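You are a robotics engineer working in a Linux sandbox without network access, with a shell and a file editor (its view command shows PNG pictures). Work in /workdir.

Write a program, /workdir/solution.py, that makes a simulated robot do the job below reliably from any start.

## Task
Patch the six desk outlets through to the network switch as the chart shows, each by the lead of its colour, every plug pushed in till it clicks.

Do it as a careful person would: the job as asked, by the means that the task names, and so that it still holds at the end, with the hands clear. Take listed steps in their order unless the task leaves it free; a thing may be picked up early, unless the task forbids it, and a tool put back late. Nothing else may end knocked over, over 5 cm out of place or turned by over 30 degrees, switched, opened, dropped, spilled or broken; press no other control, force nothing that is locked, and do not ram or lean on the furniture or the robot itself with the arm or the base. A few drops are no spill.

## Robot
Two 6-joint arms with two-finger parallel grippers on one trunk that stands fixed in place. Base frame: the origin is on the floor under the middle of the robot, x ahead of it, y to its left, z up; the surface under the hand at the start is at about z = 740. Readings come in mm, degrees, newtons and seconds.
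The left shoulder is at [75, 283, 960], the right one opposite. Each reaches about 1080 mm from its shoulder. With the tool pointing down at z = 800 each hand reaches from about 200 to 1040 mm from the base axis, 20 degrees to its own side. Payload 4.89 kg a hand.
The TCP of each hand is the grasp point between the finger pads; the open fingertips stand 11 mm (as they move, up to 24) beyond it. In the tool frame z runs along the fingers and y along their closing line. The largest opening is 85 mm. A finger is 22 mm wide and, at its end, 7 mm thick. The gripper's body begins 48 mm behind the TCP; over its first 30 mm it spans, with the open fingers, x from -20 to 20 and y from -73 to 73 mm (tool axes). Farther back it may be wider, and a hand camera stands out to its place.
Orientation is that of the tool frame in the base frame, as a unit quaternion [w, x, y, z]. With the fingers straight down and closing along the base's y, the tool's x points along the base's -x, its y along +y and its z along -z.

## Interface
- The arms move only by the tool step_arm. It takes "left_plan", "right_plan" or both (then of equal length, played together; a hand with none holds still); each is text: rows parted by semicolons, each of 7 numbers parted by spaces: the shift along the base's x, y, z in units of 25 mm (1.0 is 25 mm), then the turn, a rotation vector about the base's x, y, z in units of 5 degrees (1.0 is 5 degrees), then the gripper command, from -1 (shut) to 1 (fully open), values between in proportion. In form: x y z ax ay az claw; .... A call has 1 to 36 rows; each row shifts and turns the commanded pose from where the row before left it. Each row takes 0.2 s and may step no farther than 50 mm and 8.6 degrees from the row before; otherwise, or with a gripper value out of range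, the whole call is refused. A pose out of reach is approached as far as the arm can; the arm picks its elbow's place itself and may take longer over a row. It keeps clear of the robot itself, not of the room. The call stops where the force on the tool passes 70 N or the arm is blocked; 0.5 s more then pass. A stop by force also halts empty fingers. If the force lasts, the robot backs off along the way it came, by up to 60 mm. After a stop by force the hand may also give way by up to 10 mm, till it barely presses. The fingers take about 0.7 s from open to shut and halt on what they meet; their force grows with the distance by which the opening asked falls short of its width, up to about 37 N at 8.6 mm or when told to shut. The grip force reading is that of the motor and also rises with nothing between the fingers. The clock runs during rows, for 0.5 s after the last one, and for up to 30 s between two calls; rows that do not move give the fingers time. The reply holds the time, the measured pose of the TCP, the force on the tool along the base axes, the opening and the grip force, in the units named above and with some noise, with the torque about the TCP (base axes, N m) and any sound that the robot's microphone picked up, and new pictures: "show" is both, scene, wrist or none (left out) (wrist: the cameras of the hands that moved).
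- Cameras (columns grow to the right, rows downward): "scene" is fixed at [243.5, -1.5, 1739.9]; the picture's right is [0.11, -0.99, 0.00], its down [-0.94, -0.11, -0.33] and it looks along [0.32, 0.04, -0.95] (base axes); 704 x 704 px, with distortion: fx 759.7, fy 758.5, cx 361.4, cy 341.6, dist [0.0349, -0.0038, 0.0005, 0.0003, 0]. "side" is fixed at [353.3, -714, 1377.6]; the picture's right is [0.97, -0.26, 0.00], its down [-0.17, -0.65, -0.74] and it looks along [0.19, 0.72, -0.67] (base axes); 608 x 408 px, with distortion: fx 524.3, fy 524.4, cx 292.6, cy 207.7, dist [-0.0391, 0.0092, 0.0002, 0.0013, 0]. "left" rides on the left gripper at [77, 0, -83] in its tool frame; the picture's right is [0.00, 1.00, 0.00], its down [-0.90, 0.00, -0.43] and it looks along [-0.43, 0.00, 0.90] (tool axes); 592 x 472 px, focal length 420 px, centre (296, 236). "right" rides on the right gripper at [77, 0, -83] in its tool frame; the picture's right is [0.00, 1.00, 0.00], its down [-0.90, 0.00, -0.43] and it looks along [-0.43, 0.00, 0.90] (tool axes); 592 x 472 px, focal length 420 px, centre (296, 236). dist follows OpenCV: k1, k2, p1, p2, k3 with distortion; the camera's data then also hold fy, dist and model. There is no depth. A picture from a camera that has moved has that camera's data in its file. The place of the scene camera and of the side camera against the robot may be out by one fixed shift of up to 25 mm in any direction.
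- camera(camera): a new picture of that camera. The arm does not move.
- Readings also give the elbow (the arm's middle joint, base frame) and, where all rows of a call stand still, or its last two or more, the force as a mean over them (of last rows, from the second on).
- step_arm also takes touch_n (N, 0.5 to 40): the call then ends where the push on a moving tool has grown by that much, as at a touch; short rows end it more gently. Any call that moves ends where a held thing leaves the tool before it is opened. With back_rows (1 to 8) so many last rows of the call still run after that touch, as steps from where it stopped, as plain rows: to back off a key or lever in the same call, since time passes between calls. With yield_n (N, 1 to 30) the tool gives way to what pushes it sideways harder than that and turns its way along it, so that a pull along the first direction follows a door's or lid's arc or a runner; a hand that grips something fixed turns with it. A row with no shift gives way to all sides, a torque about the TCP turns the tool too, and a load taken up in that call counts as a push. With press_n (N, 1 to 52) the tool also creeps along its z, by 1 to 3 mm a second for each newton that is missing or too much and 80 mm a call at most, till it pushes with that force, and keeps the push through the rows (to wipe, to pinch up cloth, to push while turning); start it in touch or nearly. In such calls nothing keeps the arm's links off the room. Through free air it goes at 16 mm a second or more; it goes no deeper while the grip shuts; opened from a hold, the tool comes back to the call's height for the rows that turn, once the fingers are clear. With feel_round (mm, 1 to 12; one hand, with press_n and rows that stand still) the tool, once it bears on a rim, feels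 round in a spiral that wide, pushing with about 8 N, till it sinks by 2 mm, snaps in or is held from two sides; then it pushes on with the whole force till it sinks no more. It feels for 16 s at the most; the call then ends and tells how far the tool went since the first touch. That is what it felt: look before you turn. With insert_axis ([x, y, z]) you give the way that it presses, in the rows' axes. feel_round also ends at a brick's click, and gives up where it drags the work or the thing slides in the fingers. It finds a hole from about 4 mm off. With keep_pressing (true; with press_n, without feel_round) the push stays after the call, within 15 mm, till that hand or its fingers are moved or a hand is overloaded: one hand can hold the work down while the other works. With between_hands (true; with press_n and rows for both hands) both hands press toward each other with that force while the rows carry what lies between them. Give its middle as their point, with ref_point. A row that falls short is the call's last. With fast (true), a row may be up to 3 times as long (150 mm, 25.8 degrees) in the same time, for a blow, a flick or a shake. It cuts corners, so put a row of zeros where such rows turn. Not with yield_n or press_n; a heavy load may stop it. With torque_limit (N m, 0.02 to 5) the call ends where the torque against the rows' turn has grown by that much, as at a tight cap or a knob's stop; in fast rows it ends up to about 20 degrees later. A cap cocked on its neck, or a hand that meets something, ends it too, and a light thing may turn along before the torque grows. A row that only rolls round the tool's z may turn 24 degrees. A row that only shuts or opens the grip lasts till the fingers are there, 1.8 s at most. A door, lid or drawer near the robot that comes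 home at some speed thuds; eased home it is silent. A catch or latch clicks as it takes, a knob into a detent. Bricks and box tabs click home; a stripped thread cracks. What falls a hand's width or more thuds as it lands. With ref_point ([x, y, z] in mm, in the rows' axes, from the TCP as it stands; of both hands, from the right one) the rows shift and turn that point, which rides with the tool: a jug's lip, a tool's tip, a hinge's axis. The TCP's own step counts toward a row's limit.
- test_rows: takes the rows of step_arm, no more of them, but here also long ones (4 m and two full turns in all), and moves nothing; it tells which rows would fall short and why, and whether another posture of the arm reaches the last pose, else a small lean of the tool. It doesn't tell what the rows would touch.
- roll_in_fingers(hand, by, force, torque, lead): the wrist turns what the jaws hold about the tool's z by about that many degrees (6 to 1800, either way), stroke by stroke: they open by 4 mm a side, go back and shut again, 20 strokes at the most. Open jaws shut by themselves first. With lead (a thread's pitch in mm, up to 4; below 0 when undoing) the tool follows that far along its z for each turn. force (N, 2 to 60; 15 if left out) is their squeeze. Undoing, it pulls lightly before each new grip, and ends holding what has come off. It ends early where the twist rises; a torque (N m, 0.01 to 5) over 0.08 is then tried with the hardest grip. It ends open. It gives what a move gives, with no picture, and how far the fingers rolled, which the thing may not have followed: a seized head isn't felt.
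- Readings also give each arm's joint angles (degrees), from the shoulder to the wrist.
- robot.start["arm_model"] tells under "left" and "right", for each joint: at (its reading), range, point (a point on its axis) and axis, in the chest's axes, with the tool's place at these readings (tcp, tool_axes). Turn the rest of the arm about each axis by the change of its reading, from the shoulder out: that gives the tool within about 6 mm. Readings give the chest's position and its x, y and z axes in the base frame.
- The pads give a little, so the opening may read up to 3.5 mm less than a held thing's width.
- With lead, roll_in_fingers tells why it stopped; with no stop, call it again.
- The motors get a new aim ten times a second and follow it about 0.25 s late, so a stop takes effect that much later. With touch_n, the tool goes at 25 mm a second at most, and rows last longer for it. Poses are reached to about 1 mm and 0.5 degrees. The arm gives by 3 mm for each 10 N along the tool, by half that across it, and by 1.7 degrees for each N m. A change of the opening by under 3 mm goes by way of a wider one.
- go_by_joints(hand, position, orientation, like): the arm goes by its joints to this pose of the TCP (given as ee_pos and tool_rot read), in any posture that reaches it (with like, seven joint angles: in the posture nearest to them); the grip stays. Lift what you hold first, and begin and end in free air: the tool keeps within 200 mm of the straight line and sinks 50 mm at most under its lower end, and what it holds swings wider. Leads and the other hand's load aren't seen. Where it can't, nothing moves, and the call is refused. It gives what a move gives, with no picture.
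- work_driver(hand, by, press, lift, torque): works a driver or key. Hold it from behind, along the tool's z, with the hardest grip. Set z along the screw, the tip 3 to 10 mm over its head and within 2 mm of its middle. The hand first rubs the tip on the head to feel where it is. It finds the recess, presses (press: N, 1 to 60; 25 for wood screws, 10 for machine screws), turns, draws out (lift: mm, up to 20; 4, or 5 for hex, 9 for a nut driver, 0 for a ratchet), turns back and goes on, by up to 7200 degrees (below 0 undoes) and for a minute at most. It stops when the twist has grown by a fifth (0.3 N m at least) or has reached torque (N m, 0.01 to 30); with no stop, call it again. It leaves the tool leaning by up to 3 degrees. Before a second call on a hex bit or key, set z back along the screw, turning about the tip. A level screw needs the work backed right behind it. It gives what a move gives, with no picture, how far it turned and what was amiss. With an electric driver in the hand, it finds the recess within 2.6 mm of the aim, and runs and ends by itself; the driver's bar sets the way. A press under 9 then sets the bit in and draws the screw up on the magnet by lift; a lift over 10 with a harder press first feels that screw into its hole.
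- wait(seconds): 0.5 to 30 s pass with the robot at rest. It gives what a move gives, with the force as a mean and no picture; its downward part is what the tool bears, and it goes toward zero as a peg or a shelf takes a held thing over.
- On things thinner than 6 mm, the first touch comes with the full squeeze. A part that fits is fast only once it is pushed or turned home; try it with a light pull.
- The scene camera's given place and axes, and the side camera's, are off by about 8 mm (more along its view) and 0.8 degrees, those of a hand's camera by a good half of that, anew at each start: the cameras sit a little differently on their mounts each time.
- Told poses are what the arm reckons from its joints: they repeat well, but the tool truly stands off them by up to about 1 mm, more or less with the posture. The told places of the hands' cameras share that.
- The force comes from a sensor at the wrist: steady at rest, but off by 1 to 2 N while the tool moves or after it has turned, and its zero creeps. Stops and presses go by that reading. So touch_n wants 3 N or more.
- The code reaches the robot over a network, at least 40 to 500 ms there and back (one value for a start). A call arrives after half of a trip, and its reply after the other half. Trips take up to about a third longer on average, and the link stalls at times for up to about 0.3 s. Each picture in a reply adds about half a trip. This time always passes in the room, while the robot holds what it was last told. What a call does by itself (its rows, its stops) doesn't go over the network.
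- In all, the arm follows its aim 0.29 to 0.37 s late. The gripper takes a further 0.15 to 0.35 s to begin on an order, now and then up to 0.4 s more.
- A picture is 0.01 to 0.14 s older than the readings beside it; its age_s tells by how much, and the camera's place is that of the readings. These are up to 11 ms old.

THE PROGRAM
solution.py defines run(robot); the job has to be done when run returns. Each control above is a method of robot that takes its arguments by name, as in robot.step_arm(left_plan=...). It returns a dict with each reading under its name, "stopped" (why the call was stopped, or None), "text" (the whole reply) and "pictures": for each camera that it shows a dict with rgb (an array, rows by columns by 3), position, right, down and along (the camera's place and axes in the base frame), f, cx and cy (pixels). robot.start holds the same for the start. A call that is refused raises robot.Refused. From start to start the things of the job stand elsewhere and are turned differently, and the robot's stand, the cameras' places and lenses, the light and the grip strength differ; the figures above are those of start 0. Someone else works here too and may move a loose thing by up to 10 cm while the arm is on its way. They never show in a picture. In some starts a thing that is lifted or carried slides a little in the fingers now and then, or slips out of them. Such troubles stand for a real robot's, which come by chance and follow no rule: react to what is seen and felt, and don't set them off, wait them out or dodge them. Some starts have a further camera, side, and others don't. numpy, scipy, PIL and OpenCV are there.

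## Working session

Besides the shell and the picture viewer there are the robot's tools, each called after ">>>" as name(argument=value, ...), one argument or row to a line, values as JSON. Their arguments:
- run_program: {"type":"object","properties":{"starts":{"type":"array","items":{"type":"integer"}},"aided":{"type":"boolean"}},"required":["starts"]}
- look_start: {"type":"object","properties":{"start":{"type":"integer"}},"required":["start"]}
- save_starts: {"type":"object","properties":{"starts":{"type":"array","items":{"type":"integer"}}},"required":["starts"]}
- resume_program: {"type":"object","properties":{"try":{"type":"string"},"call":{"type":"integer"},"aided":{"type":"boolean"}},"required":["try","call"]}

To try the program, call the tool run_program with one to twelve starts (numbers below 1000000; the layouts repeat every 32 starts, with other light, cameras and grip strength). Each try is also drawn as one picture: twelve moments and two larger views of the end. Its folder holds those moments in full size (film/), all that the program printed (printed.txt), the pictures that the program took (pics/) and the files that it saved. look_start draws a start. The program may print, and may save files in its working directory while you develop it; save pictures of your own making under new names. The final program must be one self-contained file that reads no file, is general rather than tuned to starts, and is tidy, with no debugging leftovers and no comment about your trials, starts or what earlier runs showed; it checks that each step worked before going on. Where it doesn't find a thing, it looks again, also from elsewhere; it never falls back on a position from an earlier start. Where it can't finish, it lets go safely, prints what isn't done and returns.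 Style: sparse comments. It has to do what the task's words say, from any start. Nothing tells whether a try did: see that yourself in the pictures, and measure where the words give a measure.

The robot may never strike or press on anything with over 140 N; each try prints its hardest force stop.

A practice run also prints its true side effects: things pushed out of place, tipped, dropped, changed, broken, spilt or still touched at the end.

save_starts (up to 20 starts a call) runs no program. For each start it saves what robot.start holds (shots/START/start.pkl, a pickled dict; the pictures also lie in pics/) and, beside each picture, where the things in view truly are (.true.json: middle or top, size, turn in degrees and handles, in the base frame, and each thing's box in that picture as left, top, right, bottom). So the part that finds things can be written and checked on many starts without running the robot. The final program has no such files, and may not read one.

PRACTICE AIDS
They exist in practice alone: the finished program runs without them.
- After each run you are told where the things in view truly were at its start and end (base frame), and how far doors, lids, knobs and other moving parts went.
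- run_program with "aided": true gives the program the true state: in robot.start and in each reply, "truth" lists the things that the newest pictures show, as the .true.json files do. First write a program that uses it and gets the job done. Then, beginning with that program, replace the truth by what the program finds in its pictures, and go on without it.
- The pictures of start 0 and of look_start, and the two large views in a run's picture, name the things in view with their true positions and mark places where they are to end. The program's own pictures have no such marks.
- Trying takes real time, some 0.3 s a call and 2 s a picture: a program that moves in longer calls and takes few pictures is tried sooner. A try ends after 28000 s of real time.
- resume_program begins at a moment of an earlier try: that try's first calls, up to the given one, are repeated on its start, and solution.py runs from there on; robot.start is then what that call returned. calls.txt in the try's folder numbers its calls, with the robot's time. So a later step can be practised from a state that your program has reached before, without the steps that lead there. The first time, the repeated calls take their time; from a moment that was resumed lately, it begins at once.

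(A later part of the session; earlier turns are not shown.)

View /workdir/tmp/a.png

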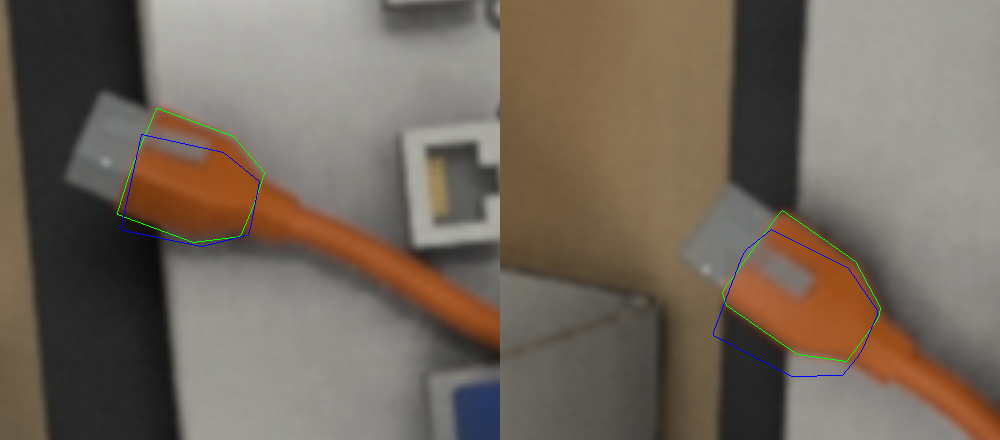

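```bash
cd /workdir && wc -l src/*.py && cat src/j_job.py
```

```text
   81 src/a_base.py
   90 src/b_arm.py
  121 src/c_view.py
  136 src/d_fixtures.py
   71 src/e_chart.py
  113 src/f_leads.py
  122 src/g_plug.py
   64 src/h_grasp.py
  529 src/j_job.py
   59 src/z_exp.py
 1386 total


# Distance, yaw and forward lean of the looks at each fixture.
SIGHTS = {"left": [(280, 0, 0), (210, 0, 22), (190, 55, 30), (180, 0, 40), (230, -55, 30)],
          "right": [(230, 0, 0), (260, 0, 12), (220, 70, 12), (200, 0, 30), (220, -70, 12)]}
GOALS = {"left": "the switch", "right": "its outlet"}
PARK = {h: tool_pose([480, 540 * SIDE[h], 1090]) for h in HANDS}
CARRY = TABLE + 200
LEAD_LENGTH = 540.0
PASSING = 45
GIVE = 0.12
LOOP_REACH, MAT_REACH = 250.0, 320.0
MISREADINGS = (ValueError, LookupError, np.linalg.LinAlgError, cv2.error)
PECKS = [radius * heading(angle)[::-1] for radius, count in ((0, 1), (1.8, 6), (3.6, 10))
         for angle in sorted(np.arange(count) * 360 / count, key=lambda a: -abs(heading(a)[0]))]


def other(hand):
    return HANDS[hand == "left"]


class Job:
    def __init__(self, robot):
        self.arms = Arms(robot)
        self.cameras = {h: Camera() for h in HANDS}
        self.switch, self.outlets = new_switch(), new_outlets()
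        self.fixtures = {"left": self.switch, "right": self.outlets}
        self.jacks, self.loose = {}, {}
        self.offset = {"left": np.array([0, 0, 1.0]), "right": np.array([0, 0, 1.6])}
        self.held, self.desk, self.on_top = {}, None, None
        self.history, self.blocked = {c: [] for c in COLOURS}, []

    @property
    def middle(self):
        return (self.switch.pose.p + self.outlets.pose.p) / 2

    def jack(self, colour, hand):
        return self.fixtures[hand].jack(self.jacks[colour][hand])

    def look(self, ways, gaps=None):
        if not self.arms.move(ways, gaps, rest=2, look=True):
            self.arms.move({h: self.arms.aim[h] for h in ways}, rest=2, look=True)
        trace_pictures(self.arms.reply["pictures"])
        return {h: View(self.arms.reply["pictures"][h], self.cameras[h]) for h in ways}

    def find_fixtures(self):
        """Finds and measures the switch and the outlets; returns each hand's view of their numbers."""
        for x, y in ((700, -30), (760, -130), (640, 70), (780, 70), (620, -130), (700, -30)):
            self.look({h: tool_pose([x, y + 160 * SIDE[h], 1090]) for h in HANDS})
            pictures = self.arms.reply["pictures"]
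            for hand, camera in self.cameras.items():
                camera.mount = Pose()
                camera.balance([pictures[hand]])
            views = [View(pictures[h], self.cameras[h]) for h in HANDS]
            if find_switch(self.switch, views) and find_outlets(self.outlets, views[1:]):
                looks = [self.look(self.sights(k)) for k in range(5)]
                if all(gauge(self.fixtures[h], self.cameras[h], [look[h] for look in looks]) for h in HANDS):
                    return looks[0]
        return None

    def sights(self, index, shift=0.0):
        ways = {}
        for hand, fixture in self.fixtures.items():
            distance, yaw, lean = SIGHTS[hand][index]
            ways[hand] = viewpoint(fixture.pose.p, distance + shift, yaw, [0, -lean, 0])
        return ways

    def read_chart(self, numbers):
        x, y, _ = self.middle
        for back, aside, lean in ((165, 0, 58), (195, 30, 62), (150, -30, 54), (230, 0, 66)):
            numbers = numbers or self.look(self.sights(0, aside))
            view = self.look({"left": tool_pose([x - 165, y + 330, 1060]),
                              "right": tool_pose([x - back, y + aside, 1060], 0, [0, -lean, 0])})["right"]
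            rows = chart_rows(view, [x + 130, y, TABLE + 196], self.switch.yaw)
            if len(rows) == len(COLOURS):
                ports = match_numbers([row[1] for row in rows.values()],
                                      *jack_numbers(self.switch, numbers["left"], [26, 0, 26], (12, 13), True))
                outlets = match_numbers([row[0] for row in rows.values()],
                                        *jack_numbers(self.outlets, numbers["right"], [-15.5, 0, -9], (18, 8), False))
                if ports is not None and outlets is not None:
                    self.jacks = {c: {"left": p, "right": o} for c, p, o in zip(rows, ports, outlets)}
                    self.loose = {c: set(HANDS) for c in rows}
                    return True
            numbers = None
        return False

    def survey(self, shift):
        x, y, _ = self.middle
        views = []
        for depth in np.linspace(x - 105, 360, 2 + (x > 790)):
            views += self.look({h: tool_pose([depth + shift / 2, y + 205 * SIDE[h] + shift, 1100]) for h in HANDS},
                               dict.fromkeys(HANDS, 85.0)).values()
        sheet = Sheet(level([0, y, TABLE + 4]), (-520, 520), (-x - 150, -240), 1.0)
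        self.desk = Desk(views, sheet, self.switch, self.outlets)
        leads = {c: self.desk.lead(c) for c, ends in self.loose.items() if ends}
        trace_desk(self, views, leads)
        return {c: lead for c, lead in leads.items() if lead}

    def nearer_hand(self, point):
        return "left" if point[1] > self.middle[1] else "right"

    def examine(self, colour, plugs):
        """Takes a close look at plugs, each with the hand under whose name it is given."""
        looks = []
        for tip, lean in ((-30, -4), (-8, 24)):
            ways = {h: viewpoint(p.p, 255, 90, [tip, lean * np.sign(500 - p.p[0]), 0]) for h, p in plugs.items()}
            looks.append(self.look({**PARK, **ways} if len(plugs) < 2 and not looks else ways))
        handles = {}
        for hand, near in plugs.items():
            views, sheet = [look[hand] for look in looks], Sheet(level(near.p), (-90, 90), (-90, 90), 0.7)
            desks = [Desk([view], sheet, self.switch, self.outlets) for view in views]
            rough = find_plug(views, desks, colour, near)
            if rough:
                pose, quarters, misfit = fit_plug(views, colour, rough)
                if misfit < 35:
                    handles[hand] = Handle(colour, pose, quarters, desks)
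        return handles

    def examine_one(self, colour, plug):
        hand = self.nearer_hand(plug.p)
        return self.examine(colour, {hand: plug}).get(hand)

    def plug_handles(self, lead):
        """The lead's loose plugs, by the hand that is to plug each in."""
        colour, loose = lead.colour, self.loose[lead.colour]
        if len(loose) == 1:
            hand = next(iter(loose))
            jack = self.jack(colour, other(hand)).p
            ends = [p for piece in self.desk.pieces(colour) for p in piece.plugs.values() if p]
            ends = [p for p in ends if np.linalg.norm((p.p - jack)[:2]) > 45]
            handle = next(filter(None, (self.examine_one(colour, p) for p in ends)), None)
            return {hand: handle} if handle else {}
        plugs = {h: p for h, p in lead.plugs.items() if p and self.switch.distance(p.p) > 35}
        if len(plugs) == 2 and plugs["left"].p[1] - plugs["right"].p[1] > 300:
            return self.examine(colour, plugs)
        found = {h: self.examine_one(colour, p) for h, p in plugs.items()}
        return {h: handle for h, handle in found.items() if handle}

    def under_loops(self, point):
        """Whether a point lies where the leads that are plugged in already hang."""
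        spans = [self.jack(c, h).p[1] for c, ends in self.loose.items() for h in HANDS if h not in ends]
        return bool(spans) and point[0] > self.middle[0] - LOOP_REACH and min(spans) - 20 < point[1] < max(spans) + 30

    def off_mat(self, point):
        """Whether a point lies beside the work place, where other things stand."""
        return abs(point[1] - self.middle[1]) > MAT_REACH

    def hindrance(self, point):
        """How much is against taking a lead at a point."""
        blocks = sum(np.linalg.norm(point[:2] - place[:2]) < 25 + 2 * height for place, height in self.blocked)
        return 100 * self.under_loops(point) + 4 * max(abs(point[1] - self.middle[1]) - MAT_REACH, 0) + 250 * blocks

    def patch_grasps(self, colour, handles):
        """Grasps from which all the lead's loose plugs can go straight into their jacks, or None."""
        grasps = {}
        for hand in self.loose[colour]:
            handle = handles.get(hand)
            if not handle or handle.quarters or handle.level.R[2, 2] < 0.95:
                return None
            tool = handle.pose @ PATCH_GRIP[hand]
            gap = handle.opening_for(tool, self.fixtures.values())
            trace_if(gap != 27.7 or self.under_loops(handle.pose.p), "  patch grasp", hand, gap, self.under_loops(handle.pose.p))
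            if not gap or not -30 < lean_and_yaw(tool.R)[1] < 150 or SIDE[hand] * (tool.p - self.middle)[1] < -100:
                return None
            grasps[hand] = Grasp(handle, tool, gap)
        if len(grasps) == 2:
            left, right = (handles[h].pose.p for h in HANDS)
            if left[1] - right[1] < 300 or self.under_loops(left) or self.under_loops(right):
                return None
        return grasps

    def moving_grasps(self, lead, handles):
        """The grasps by which the lead can be laid out anew, the best first."""
        free, options = len(self.loose[lead.colour]) == 2, []
        for end, handle in handles.items():
            slants = (PASSING, 0) if free and handle.quarters == 2 else (0,)
            for slant, raised in itertools.product(slants, (0, 3.5, max(TABLE + 10.6 - handle.pose.p[2], 1))):
                options.append((40 * raised + 30 * (end == "right") - 300 * bool(slant), handle, slant, raised))
        quarters = {end: handle.quarters for end, handle in handles.items()}
        for end in HANDS if free else ():
            line = lead.line if end == "left" else lead.line[::-1]
            roll = quarters.get(end, -quarters.get(other(end), 0) % 4)
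            for k in range(25, len(line) // 2, 8):
                cable = frame([*line[k, :2], TABLE + 5.4], line[k - 5] - line[k + 5])
                pose = cable @ Pose([11, 0, 0], turn(90 * roll * X))
                options.append((300 + 2 * k, Handle(lead.colour, pose, roll, [self.desk], 2.0 * k), 0, 0))
        options.sort(key=lambda option: option[0] + self.hindrance(option[1].pose.p))
        for _, handle, slant, raised in options:
            for ahead in (True,) if slant else (True, False):
                tool = handle.level @ grip(slant, ahead, 0.0 if handle.back else 3.0 + raised * bool(slant), raised)
                gap = handle.opening_for(tool, self.fixtures.values())
                if gap and abs(lean_and_yaw(tool.R)[1]) < 125:
                    yield Grasp(handle, tool, gap, slant)
                    break

    def take(self, grasps):
        """Shuts the hands on their handles; returns whether each holds what it should."""
        arms = self.arms
        ways = {h: [g.above(CARRY - g.tool.p[2]), g.above(110 if self.off_mat(g.tool.p) else 22)]
                for h, g in grasps.items()}
        if arms.move({**PARK, **ways}, {h: g.gap for h, g in grasps.items()}, rest=2):
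            for hand, grasp in grasps.items():
                if not arms.move({hand: [grasp.above(4), grasp.tool]}, step=4, touch_n=6):
                    arms.move({hand: arms.aim[hand].moved(0.7 * Z)})
                    height = arms.pose(hand).p[2] - grasp.tool.p[2]
                    self.blocked += [(grasp.tool.p, height)] * int(height > 9)
        trace("  at", *[(arms.pose(h).p - g.tool.p).round(1) for h, g in grasps.items()])
        if all(np.linalg.norm(arms.pose(h).p - g.tool.p) < 2.8 for h, g in grasps.items()):
            arms.move({}, dict.fromkeys(grasps, SHUT), rest=4)
            trace("  shut", [(arms.opening(h), arms.reply[h + "_finger_force"]) for h in grasps])
            if all(-3.5 < arms.opening(h) - g.handle.width < 1.5 for h, g in grasps.items()):
                self.held = {h: g.hold(arms.pose(h)) for h, g in grasps.items()}
                return True
        self.let_go({h: g.gap for h, g in grasps.items()})
        return False

    def check_holds(self, colour, hands, slack):
        """Looks at the plugs in the fingers; allows for a slide of more than the slack, and refuses a large one."""
        for hand, view in self.look({h: self.arms.aim[h] for h in hands}).items():
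            trace_hold(self, hand, colour)
            slide, misfit = slide_in_hand(view, colour, self.plug_pose(hand))
            moved = np.linalg.norm(slide([8, 0, 0]) - [8, 0, 0])
            if misfit > 140 or moved > 7 or slide.p[0] < -3 or abs(turn_of(slide.R)[1]) > 9:
                print("The %s plug sits badly in the %s hand, and is to be taken anew." % (colour, hand))
                return False
            if moved > slack:
                self.held[hand] = slide.inv() @ self.held[hand]
        return True

    def let_go(self, gaps):
        if gaps:
            self.arms.move({}, gaps, rest=3)
            self.held = {h: hold for h, hold in self.held.items() if h not in gaps}
            self.withdraw(gaps)

    def withdraw(self, hands):
        clear = {h: self.arms.aim[h] @ Pose([0, 0, -45]) for h in hands}
        self.arms.move({h: [pose, pose.moved(max(CARRY - pose.p[2], 0) * Z)] for h, pose in clear.items()}, step=25)

    def carry(self, ways, step, rest=1):
        """Moves held plugs through poses of their own; returns whether they are all still held at the end."""
        tools = {h: [pose @ self.held[h] for pose in way] for h, way in ways.items()}
        arrived = self.arms.move(tools, step=step, rest=rest)
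        for hand in [h for h in self.held if self.arms.opening(h) < 2]:
            print("The lead slipped out of the %s hand." % hand)
            trace("  lost", hand)
            del self.held[hand]
        return arrived and all(h in self.held for h in ways)

    def plug_pose(self, hand):
        return self.arms.pose(hand) @ self.held[hand].inv()

    def free_strip(self, colour):
        """Where to put the lead's plugs down, in the open on the robot's side of the desk."""
        x, y, _ = self.middle
        loose = self.loose[colour]
        if len(loose) == 2:
            layouts = [{h: [depth, y + aside + 265 * SIDE[h]] for h in HANDS}
                       for depth in np.arange(x - LOOP_REACH - 20, 315, -15) for aside in (0, -25, 25)]
        else:
            hand = next(iter(loose))
            jack = self.jack(colour, other(hand)).p
            layouts = [{hand: jack[:2] + reach * heading(180 - SIDE[hand] * angle)[:2]}
                       for angle in (45, 55, 35, 25) for reach in (410, 380, 350)]

        def room(layout):
            spots = [[p[0] + u, p[1] + v, TABLE] for p in layout.values() for u in (-25, 0, 25) for v in (-40, 0, 40)]
            return min(self.desk.room(np.array(spots), colour).min(), 30)

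        return {h: frame([*p, TABLE + 7], SIDE[h] * Y) for h, p in max(layouts, key=room).items()}

    def lay_out(self, grasp):
        """Draws the lead off the desk by one end, and lays it down straight on the free strip, latch up if it can."""
        hand, handle = self.nearer_hand(grasp.tool.p), grasp.handle
        trace("  relay", hand, handle.pose.p.round(), "back", handle.back, "q", handle.quarters, "z %.1f" % grasp.tool.p[2], grasp.gap, grasp.slant)
        if not self.take({hand: grasp}):
            return False
        loose, targets = self.loose[handle.colour], self.free_strip(handle.colour)
        end = other(hand) if len(loose) == 2 else next(iter(loose))
        roll = 90 * handle.quarters if handle.back else (0, 40, 180, -40)[handle.quarters]
        along, drop = SIDE[end] * Y, LEAD_LENGTH - handle.back + 25
        here = self.plug_pose(hand)
        way = [here.moved(45 * Z)]
        if len(loose) == 2:
            way.append(here.moved([targets[hand].p[0] - here.p[0], 0, 70]))
        if grasp.slant and self.carry({hand: way}, step=35, rest=0):
            way = []
            if self.hand_over(hand):
                hand, roll = end, 0
                way = [Pose(targets[end].p + 130 * X + (drop - 45) * Z - drop * along, self.plug_pose(hand).R),
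                       targets[end].moved(30 * X + 0.6 * drop * (Z - along))]
        if hand in self.held:
            last = targets[end] @ Pose([-handle.back, 0, 0], turn(roll * X))
            last = last.moved(max(TABLE + 2 - (last @ self.held[hand])(hand_outline(30))[:, 2].min(), 0) * Z)
            if len(loose) < 2:
                way.append(Pose([*(here.p + last.p)[:2] / 2, TABLE + 150], here.R))
            elif hand != end:
                way.append(last.moved(drop * Z - (drop + 35) * along))
            self.carry({hand: way + [last.moved(50 * Z - 25 * along)]}, step=35, rest=2)
            self.set_down({hand: last})
        return True

    def hand_over(self, giver):
        """Passes a plug that lay latch down to the other hand; each holds one corner of the boot."""
        arms, taker = self.arms, other(giver)
        plug = frame([520, 0, TABLE + LEAD_LENGTH - 40], turn(30 * Y) @ X, SIDE[taker] * Y)
        hold = grip(PASSING, True, 17.0)
        if not self.carry({giver: [plug.moved(40 * Z), plug]}, step=35, rest=3):
            return False
        tool = self.plug_pose(giver) @ hold
        approach = [tool @ Pose([0, 0, -back]) for back in (130, 40)]
        if arms.move({taker: approach}, {taker: 30.0}, rest=2) and arms.move({taker: tool}, step=8):
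            trace_pass(self)
            arms.move({}, {taker: SHUT}, rest=4)
            trace("  passed", arms.opening(taker), arms.force(taker), (tool.inv() @ arms.pose(taker)).p)
            if 11 < arms.opening(taker) < 15:
                self.held[taker] = hold
                del self.held[giver]
        free = other(next(iter(self.held)))
        arms.move({}, {free: 30.0}, rest=3)
        arms.move({free: [arms.aim[free] @ Pose([0, 0, -130]), PARK[free]]})
        return free == giver

    def set_down(self, targets):
        """Lowers held plugs to the desk and lets go: at their targets, or else with upright hands where they are."""
        arms, ways = self.arms, {h: [target.moved(8 * Z)] for h, target in targets.items() if h in self.held}
        arrived = ways and self.carry(ways, step=20)
        for hand, hold in self.held.items():
            if arrived:
                tool = targets[hand] @ hold
            else:
                tool = tool_pose([*arms.aim[hand].p[:2], TABLE + TIP + 1], lean_and_yaw(arms.aim[hand].R)[1])
                arms.move({hand: [Pose(arms.aim[hand].p, tool.R), tool.moved(100 * Z)]}, step=20)
            arms.move({hand: tool}, step=5, rest=0, touch_n=6)
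        self.let_go(dict.fromkeys(self.held, 30.0))

    def put_down(self, colour):
        """Gives up on the plugs in hand and puts them back on the desk."""
        self.let_go({h: 21.0 for h in HANDS if h not in self.held and self.arms.gap[h] == SHUT})
        if self.held:
            targets = self.free_strip(colour)
            if len(self.held) == 1:
                self.arms.move({h: PARK[h] for h in HANDS if h not in self.held})
            places = {h: self.plug_pose(h) for h in self.held}
            self.carry({h: [place.moved(max(TABLE + 140 - place.p[2], 0) * Z), targets[h].moved(140 * Z)]
                        for h, place in places.items()}, step=25)
            self.set_down(targets)

    def bring_to_jacks(self, colour):
        ways, both = {}, len(self.held) == 2
        covered = any(len(ends) < 2 for c, ends in self.loose.items() if c != colour)
        places = {h: self.plug_pose(h) for h in self.held}
        centre = np.mean([place.p for place in places.values()], 0)
        for hand, here in places.items():
            way = [here.moved(40 * Z + 0.05 * (centre - here.p))]
            if both and covered:
                depth = min(self.middle[0] - LOOP_REACH - 70, centre[0])
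                way.append(Pose([depth, way[0].p[1], TABLE + 50], here.R))
            way.append(Pose([*(way[-1].p + 0.1 * (centre - way[-1].p))[:2], TABLE + 170], here.R))
            jack = self.jack(colour, hand) @ Pose(self.offset[hand])
            over = jack @ Pose([-30, 0, 0])
            ways[hand] = way + [Pose([*over.p[:2], TABLE + 170], over.R), over]
        return self.carry(ways, step=30)

    def relax(self, hand):
        self.arms.move({hand: Pose(self.arms.pose(hand).p, self.arms.aim[hand].R)}, rest=0)

    def feed(self, hand, aim, first, deepest):
        """Feeds the plug in by small steps, giving way sideways; tells if it clicked, met the rim, slid or jammed."""
        arms = self.arms
        snaps, rest, touch = arms.sounds["snap"], arms.force(hand), None
        trace("  push", hand)
        for fed in np.arange(first, deepest + 11, 2.5):
            if not self.carry({hand: [aim @ Pose([fed, 0, 0])]}, step=4, rest=0):
                break
            depth, force = aim.inv()(self.plug_pose(hand).p)[0], (arms.force(hand) - rest) @ aim.R
            load = -force[0]
            trace_more("%.1f:%.0f(%.0f,%.0f)" % (depth, load, *force[1:]))
            aim = aim @ Pose([0, *np.clip(GIVE * force[1:], -0.7, 0.7)])
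            if arms.sounds["snap"] > snaps:
                self.carry({hand: [aim @ Pose([fed + np.clip((17 - load) / 2.5, 0, 3), 0, 0])]}, step=4, rest=0)
                return "click"
            touch = depth if touch is None and load > 3 else touch
            if load > (11 if depth < -6.2 else 19) and depth < min(touch + 1.2, deepest - 6):
                return "rim"
            if trace_force(hand, load, depth, first): return "slid"
            if load > 30 or depth > deepest:
                return "slid" if 8 < load < 25 else "jam"
        return "jam"

    def push(self, hand, aim):
        """Pushes a plug in; where the fingers slide on it, they take the cable and push it on by its back."""
        if not self.carry({hand: [aim @ Pose([-13, 0, 0])]}, step=12, rest=2):
            return "jam"
        outcome = self.feed(hand, aim, -6, 1)
        trace_more(outcome)
        if outcome == "slid":
            self.relax(hand)
            self.arms.move({}, {hand: 17.5}, rest=3)
            self.held[hand] = Pose([-14, 0, 0]) @ self.held[hand]
            self.carry({hand: [aim @ Pose([-5, 0, 0])]}, step=8, rest=2)
            trace_look(self, hand)
            self.arms.move({}, {hand: SHUT}, rest=3)
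            trace_look(self, hand)
            outcome = "pushed home" if self.feed(hand, aim, -2.5, 10) == "click" else "stuck"
            trace_more(outcome, self.arms.opening(hand))
            trace_look(self, hand)
        if outcome in ("rim", "jam", "stuck") and hand in self.held:
            self.carry({hand: [aim @ Pose([-13, 0, 0])]}, step=8, rest=0)
        return outcome

    def seat(self, colour, hand):
        """Tries the plug at the jack's measured place and then round it; returns whether it clicked in."""
        jack, jams = self.jack(colour, hand), 0
        for peck in PECKS:
            outcome = self.push(hand, jack @ Pose(self.offset[hand] + SIDE[hand] * peck))
            if outcome == "click" and hand in self.held:
                found = jack.inv()(self.plug_pose(hand).p)
                self.offset[hand][1:] += np.clip(found - self.offset[hand], -1.5, 1.5)[1:] / 2
                trace("  seated", colour, hand, found.round(1), (jack.R.T @ self.arms.force(hand)).round())
            if outcome in ("click", "pushed home"):
                self.loose[colour].remove(hand)
                self.relax(hand)
                self.let_go({hand: 21.0})
                return True
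            jams += outcome == "jam"
            if hand not in self.held or outcome == "stuck" or jams > 2:
                break
            if outcome == "jam" and not self.check_holds(colour, [hand], 1.5):
                break
        return False

    def patch(self, colour, grasps):
        if not self.take(grasps):
            return False
        if self.bring_to_jacks(colour) and self.check_holds(colour, grasps, 3):
            for hand in HANDS:
                if hand in self.held and not self.seat(colour, hand):
                    print("The %s plug did not go into %s, and is to be taken anew." % (colour, GOALS[hand]))
                    break
        self.put_down(colour)
        return True

    def check_jacks(self):
        """Looks at the jacks that should hold plugs, and counts a plug as loose again where its jack is empty."""
        self.arms.sounds["pop"] = 0
        looks = [self.look(self.sights(k, 120), dict.fromkeys(HANDS, 85.0)) for k in (1, 2, 4)]
        for colour, ends in self.loose.items():
            for hand in set(HANDS) - ends:
                jack = self.jack(colour, hand)
                boot = jack([[(x, y, 0) for y in (-4, 4)] for x in (-4, -10)])
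                seen = [tint(hsv_of(look[hand].sample(boot), 0.1), colour).mean() for look in looks]
                trace("  jack", colour, hand, np.round(seen, 2))
                if max(seen) < 0.6 and any(spot_jack(look[hand], jack, (2, 2)) is not None for look in looks):
                    ends.add(hand)

    def advance(self, lead, leads, aside):
        """Plugs a lead in if it lies ready, and otherwise lays it out; tells which, or that the grasp missed."""
        colour, past = lead.colour, self.history[lead.colour]
        buried = len(self.loose[colour]) == 2 and colour != self.on_top and any(
            lead.crossings_under(top) for top in leads.values() if top is not lead and len(self.loose[top.colour]) == 2)
        trace("t=%.0f" % self.arms.reply["clock"], colour, sorted(self.loose[colour]), "buried" * buried, "aside" * aside, " ".join("%s%d" % (c[0], l.length) for c, l in leads.items() if not 530 < l.length < 555))
        misses = len(list(itertools.takewhile("missed".__eq__, reversed(past))))
        handles = self.plug_handles(lead)
        grasps = not (aside or buried or misses > 1) and self.patch_grasps(colour, handles)
        if grasps:
            return "patched" if self.patch(colour, grasps) else "missed"
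        options = list(itertools.islice(self.moving_grasps(lead, handles), 1 + misses // 2))
        if options and self.lay_out(options[-1]):
            self.on_top = colour
            return "laid"
        return "missed"

    def next_lead(self, waiting, leads):
        """Goes from the left outlet to the right, since each lead arches over the outlets to the left of its own.

        A loose lead that lies on the outlets comes first, to be laid aside."""
        due = min(waiting, key=lambda c: (len(self.history[c]) // 9, self.jacks[c]["right"]))
        draped = [c for c, lead in leads.items() if len(self.loose[c]) == 2 and len(self.history[c]) < 4
                  and (self.outlets.distance(lead.line) < -2).sum() > 8]
        return (draped[0], True) if draped and due not in draped else (due, False)

    def work(self):
        for step in range(70):
            if self.arms.sounds["pop"] or not any(self.loose.values()):
                self.check_jacks()
            waiting = [c for c, ends in self.loose.items() if ends and len(self.history[c]) < 18]
            if not waiting:
                break
            trace_limit(self, step)
            colour, outcome = waiting[0], "missed"
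            try:
                leads = self.survey(20 * (step % 3 - 1))
                colour, aside = self.next_lead(waiting, leads)
                if colour in leads:
                    outcome = self.advance(leads[colour], leads, aside)
            except MISREADINGS as error:
                print("A look at the leads was of no use:", error)
                trace_error()
                self.put_down(colour)
            self.history[colour].append(outcome)

    def finish(self):
        """Puts down whatever is still held, takes the hands clear and tells what is not done."""
        self.set_down({})
        self.arms.move(PARK)
        for colour, ends in self.loose.items():
            for hand in sorted(ends):
                print("Not done: the %s lead is not plugged into %s." % (colour, GOALS[hand]))
        if self.loose and not any(self.loose.values()):
            print("All six leads are patched, and every plug has clicked in.")


def run(robot):
    job = Job(robot)
    trace_begin(job)
    try:
        numbers = job.find_fixtures()
        if not numbers:
            print("Nothing is patched: the switch and the outlets were not found.")
        elif not job.read_chart(numbers):
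            print("Nothing is patched: the chart could not be read.")
        else:
            job.work()
    except MISREADINGS as error:
        print("Stopped, since the pictures could not be read:", error)
        trace_error()
    job.finish()
    trace_end(job)
```

```bash
cd /workdir && cat src/a_base.py src/b_arm.py src/c_view.py
```

```text
"""Patches six desk outlets to a network switch as the chart behind them shows.

The left hand serves the switch and the right hand the outlets. Lengths are in mm, angles in degrees.
A plug's frame has its origin in the middle of the boot's front face, x toward the nose and z toward the latch;
a jack's frame is that of a plug seated in it.
"""
import itertools
import re

import cv2
import numpy as np
from scipy import ndimage, sparse
from scipy.optimize import least_squares, linear_sum_assignment
from scipy.sparse.csgraph import connected_components, dijkstra, minimum_spanning_tree
from scipy.spatial import cKDTree
from scipy.spatial.transform import Rotation

HANDS = ("left", "right")
SIDE = {"left": 1.0, "right": -1.0}
X, Y, Z = np.eye(3)
DOWN = np.diag([-1.0, 1.0, -1.0])


def unit(v):
    v = np.asarray(v, float)
    return v / max(np.linalg.norm(v), 1e-9)


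def turn(vector):
    return Rotation.from_rotvec(np.radians(np.asarray(vector, float))).as_matrix()


def turn_of(matrix):
    return np.degrees(Rotation.from_matrix(matrix).as_rotvec())


def heading(angle):
    return np.array([np.cos(np.radians(angle)), np.sin(np.radians(angle)), 0.0])


def bearing(v):
    return float(np.degrees(np.arctan2(v[1], v[0])))


def wrap(angle):
    return (angle + 180.0) % 360.0 - 180.0


class Pose:
    def __init__(self, p=(0, 0, 0), R=np.eye(3)):
        self.p, self.R = np.array(p, float), np.array(R, float)

    def __matmul__(self, other):
        return Pose(self.p + self.R @ other.p, self.R @ other.R)

    def __call__(self, points):
        return np.asarray(points, float) @ self.R.T + self.p

    def inv(self):
        return Pose(-self.R.T @ self.p, self.R.T)

    def moved(self, shift):
        return Pose(self.p + shift, self.R)


def frame(origin, x, z=Z):
    x = unit(x)
    z = unit(z - x * (x @ z))
    return Pose(origin, np.stack([x, np.cross(z, x), z], 1))


def lean_and_yaw(R):
    """Splits a tool orientation into its lean from straight down (a rotation vector) and its yaw."""
    axis = np.cross(-Z, R[:, 2])
    lean = unit(axis) * np.degrees(np.arctan2(np.linalg.norm(axis), -R[2, 2]))
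    return lean, bearing(-(turn(-lean) @ R)[:, 0])


def tool_pose(p, yaw=0.0, lean=(0, 0, 0)):
    return Pose(p, turn(lean) @ turn(yaw * Z) @ DOWN)


class Arms:
    """Moves the arms and keeps track of the commanded poses, from which each call's rows go on.

    After a free move the record is drawn toward the measured pose, so that small losses don't add up."""

    def __init__(self, robot):
        self.robot, self.reply = robot, robot.start
        self.aim = {h: self.pose(h) for h in HANDS}
        self.gap = {h: 85.0 for h in HANDS}
        self.sounds = {"snap": 0, "pop": 0}

    def pose(self, hand):
        w, x, y, z = self.reply[hand + "_tool_rot"]
        return Pose(self.reply[hand + "_ee_pos"], Rotation.from_quat([x, y, z, w]).as_matrix())

    def force(self, hand):
        return np.array(self.reply[hand + "_wrist_force"], float)

    def opening(self, hand):
        return self.reply[hand + "_opening"]

    def move(self, ways, gaps=None, step=40.0, rest=1, look=False, **options):
        """Takes each hand through its list of poses, as far as they are in reach; returns whether it got there."""
        self.gap.update(gaps or {})
        ways = {h: w if isinstance(w, list) else [w] for h, w in ways.items()}
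        ways.update({h: [self.aim[h]] for h in gaps or {} if h not in ways})
        track = [{h: self.aim[h] for h in ways}]
        for k in range(max(map(len, ways.values()))):
            legs = {h: (track[-1][h], w[min(k, len(w) - 1)]) for h, w in ways.items()}
            count = max(rows_needed(a, b, step) for a, b in legs.values())
            track += [{h: between(a, b, (i + 1) / count) for h, (a, b) in legs.items()} for i in range(count)]
        track += [track[-1]] * rest
        for first in range(0, len(track) - 1, 36):
            part = track[first:first + 37]
            try:
                reach = self.in_reach(part)
                if reach < len(part):
                    self.play(part[:reach] + [part[reach - 1]], **options)
                    return False
                if not self.play(part, show="wrist" if look and first + 37 >= len(track) else "none", **options):
                    return False
            except self.robot.Refused as refusal:
                print("A move was refused:", refusal)
                return False
        for hand in ways:
            if rest and np.linalg.norm(track[-1][hand].p - track[0][hand].p) > 15:
                self.aim[hand] = between(self.aim[hand], self.pose(hand), 0.7)
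        return True

    def in_reach(self, track):
        """How many of a track's poses the arms can follow."""
        if all(np.linalg.norm(track[0][h].p - poses[h].p) < 60 for poses in track for h in poses):
            return len(track)
        text = self.robot.test_rows(**self.plans(track))["text"]
        trace_test(text)
        return min(map(int, re.findall(r"fall short: rows? (\d+)", text)), default=len(track))

    def play(self, track, **options):
        self.reply = self.robot.step_arm(**self.plans(track), **options)
        for sound in self.sounds:
            self.sounds[sound] += len(re.findall("heard:.*" + sound, self.reply["text"]))
        trace_reply(self.reply)
        astray = self.reply["stopped"] or "out of reach" in self.reply["text"]
        self.aim.update({h: self.pose(h) for h in track[-1]} if astray else track[-1])
        return not astray

    def plans(self, track):
        plans = {}
        for hand in track[0]:
            claw = np.clip(self.gap[hand] / 42.5 - 1, -1, 1)
            rows = [[*(b[hand].p - a[hand].p) / 25, *turn_of(b[hand].R @ a[hand].R.T) / 5, claw]
                    for a, b in zip(track, track[1:])]
            plans[hand + "_plan"] = ";".join(" ".join("%.5f" % v for v in row) for row in rows)
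        return plans


def between(a, b, t):
    """Lean and yaw change apart, so that the wrist never winds up."""
    (lean_a, yaw_a), (lean_b, yaw_b) = lean_and_yaw(a.R), lean_and_yaw(b.R)
    return tool_pose(a.p + t * (b.p - a.p), yaw_a + t * (yaw_b - yaw_a), lean_a + t * (lean_b - lean_a))


def rows_needed(a, b, step):
    (lean_a, yaw_a), (lean_b, yaw_b) = lean_and_yaw(a.R), lean_and_yaw(b.R)
    angle = np.hypot(np.linalg.norm(lean_b - lean_a), yaw_b - yaw_a)
    if max(np.linalg.norm(lean_a), np.linalg.norm(lean_b)) > 20:
        angle = max(angle, 0.85 * (np.linalg.norm(lean_b - lean_a) + abs(yaw_b - yaw_a)))
    return max(1, int(np.ceil(max(np.linalg.norm(b.p - a.p) / step, angle / 8))))



# Middle and half width of each lead colour's hue, and its least saturation.
COLOURS = {"red": (-6, 17, 0.36), "orange": (21, 9.5, 0.54), "yellow": (50, 13, 0.48),
           "green": (130, 38, 0.27), "blue": (227, 13, 0.41), "purple": (272, 26, 0.24)}
LENS = Pose([77, 0, -83], Rotation.from_euler("ZX", [90, -25.3], degrees=True).as_matrix())


class Camera:
    """What is learnt of a hand's camera: how it truly sits against its told place, and its colour cast."""

    def __init__(self):
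        self.mount, self.cast = Pose(), np.ones(3, np.float32)

    def balance(self, pictures):
        pixels = np.concatenate([cv2.blur(p["rgb"], (5, 5))[:300:3, ::3].reshape(-1, 3) for p in pictures]) + 0.5
        grey = pixels[(np.ptp(pixels, axis=1) < 0.35 * pixels.max(1))]
        mat = grey[grey.sum(1) <= np.percentile(grey.sum(1), 50)].mean(0)
        self.cast = (mat / mat.mean()).astype(np.float32)


class View:
    def __init__(self, picture, camera):
        self.camera = camera
        self.f = np.array([picture["f"], picture.get("fy", picture["f"])], float)
        self.centre = np.array([picture["cx"], picture["cy"]], float) - 0.5
        self.rgb = np.ascontiguousarray(picture["rgb"]).astype(np.float32) / camera.cast
        axes = np.stack([picture["right"], picture["down"], picture["along"]], 1)
        self.told = Pose(picture["position"], Rotation.from_matrix(axes).as_matrix())

    @property
    def pose(self):
        return self.told @ self.camera.mount

    def project(self, points, pose=None):
        local = (pose or self.pose).inv()(points)
        return local[..., :2] / np.maximum(local[..., 2:], 1.0) * self.f + self.centre

    def ray(self, pixel):
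        return self.pose.R @ unit([*(np.asarray(pixel) - self.centre) / self.f, 1.0])

    def sample(self, points, image=None):
        pixels = self.project(points).astype(np.float32)
        return cv2.remap(self.rgb if image is None else image, pixels, None, cv2.INTER_LINEAR)

    def shows(self, points):
        """Which points are in the picture and not behind the open fingers."""
        pixels = self.project(points)
        across, down = np.moveaxis((pixels - self.centre) / self.f, -1, 0)
        inside = ((pixels > 1) & (pixels < np.array(self.rgb.shape[1::-1]) - 2)).all(-1)
        return inside & ((down < 0.15) | (np.abs(across) < 0.27))


class Sheet:
    """A pixel grid on the x-y plane of a pose: columns run along x, rows along y."""

    def __init__(self, plane, xs, ys, grain):
        self.plane, self.grain, self.corner = plane, grain, np.array([xs[0], ys[0]], float)
        u, v = (np.arange(low, high + grain / 2, grain)[:, None] for low, high in (xs, ys))
        self.points = (plane.p + u * plane.R[:, 0]) + (v * plane.R[:, 1])[:, None]

    def point(self, pixels):
        flat = np.asarray(pixels, float) * self.grain + self.corner
        return self.plane(np.concatenate([flat, 0 * flat[..., :1]], -1))

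    def pixel(self, points):
        return (self.plane.inv()(points)[..., :2] - self.corner) / self.grain

    def map(self, function):
        """A function of the sheet's points, worked out band by band to spare memory."""
        return np.concatenate([function(band) for band in np.array_split(self.points, 10)])

    def draw(self, views, hides=None):
        """The sheet as the nearest camera sees each of its points; black where none does."""
        def colours(points):
            image, nearest = np.zeros(points.shape, np.float32), np.full(points.shape[:2], np.inf)
            for view in views:
                away = np.where(view.shows(points), np.linalg.norm(points - view.pose.p, axis=-1), np.inf)
                if hides:
                    away[hides(view.pose.p, points)] = np.inf
                image[away < nearest] = view.sample(points)[away < nearest]
                nearest = np.minimum(nearest, away)
            return image

        return self.map(colours)


def level(origin, yaw=0.0):
    """A level plane as one reads it from the robot's side: x to the right, y toward the reader."""
    return frame(origin, heading(yaw - 90), -Z)


def viewpoint(target, distance, yaw=0.0, lean=(0, 0, 0)):
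    """The tool pose that has the target in the middle of the hand camera's picture."""
    tool = tool_pose([0, 0, 0], yaw, lean)
    return tool.moved(target - (tool @ LENS)([0, 0, distance]))


def ramp(values, low, high):
    return np.clip((values - low) / (high - low), 0, 1)


def disc(diameter):
    return cv2.getStructuringElement(cv2.MORPH_ELLIPSE, (int(diameter) | 1,) * 2)


def hsv_of(rgb, blur=0.7):
    return cv2.cvtColor(cv2.GaussianBlur(rgb, (0, 0), blur), cv2.COLOR_RGB2HSV)


def tint(hsv, colour):
    """How surely each pixel has a lead's colour, from 0 to 1."""
    hue, spread, least = COLOURS[colour]
    return (ramp(np.abs(wrap(hsv[..., 0] - hue)), spread + 2, spread - 2) * ramp(hsv[..., 1], least - 0.1, least + 0.1)
            * ramp(hsv[..., 1] * hsv[..., 2], 6, 14)).astype(np.float32)


def blobs(mask):
    """The boxes (left, top, width, height) and areas of a mask's connected parts, and its labels."""
    _, labels, stats, _ = cv2.connectedComponentsWithStats(mask.astype(np.uint8))
    return stats[1:, :4], stats[1:, 4], labels
```

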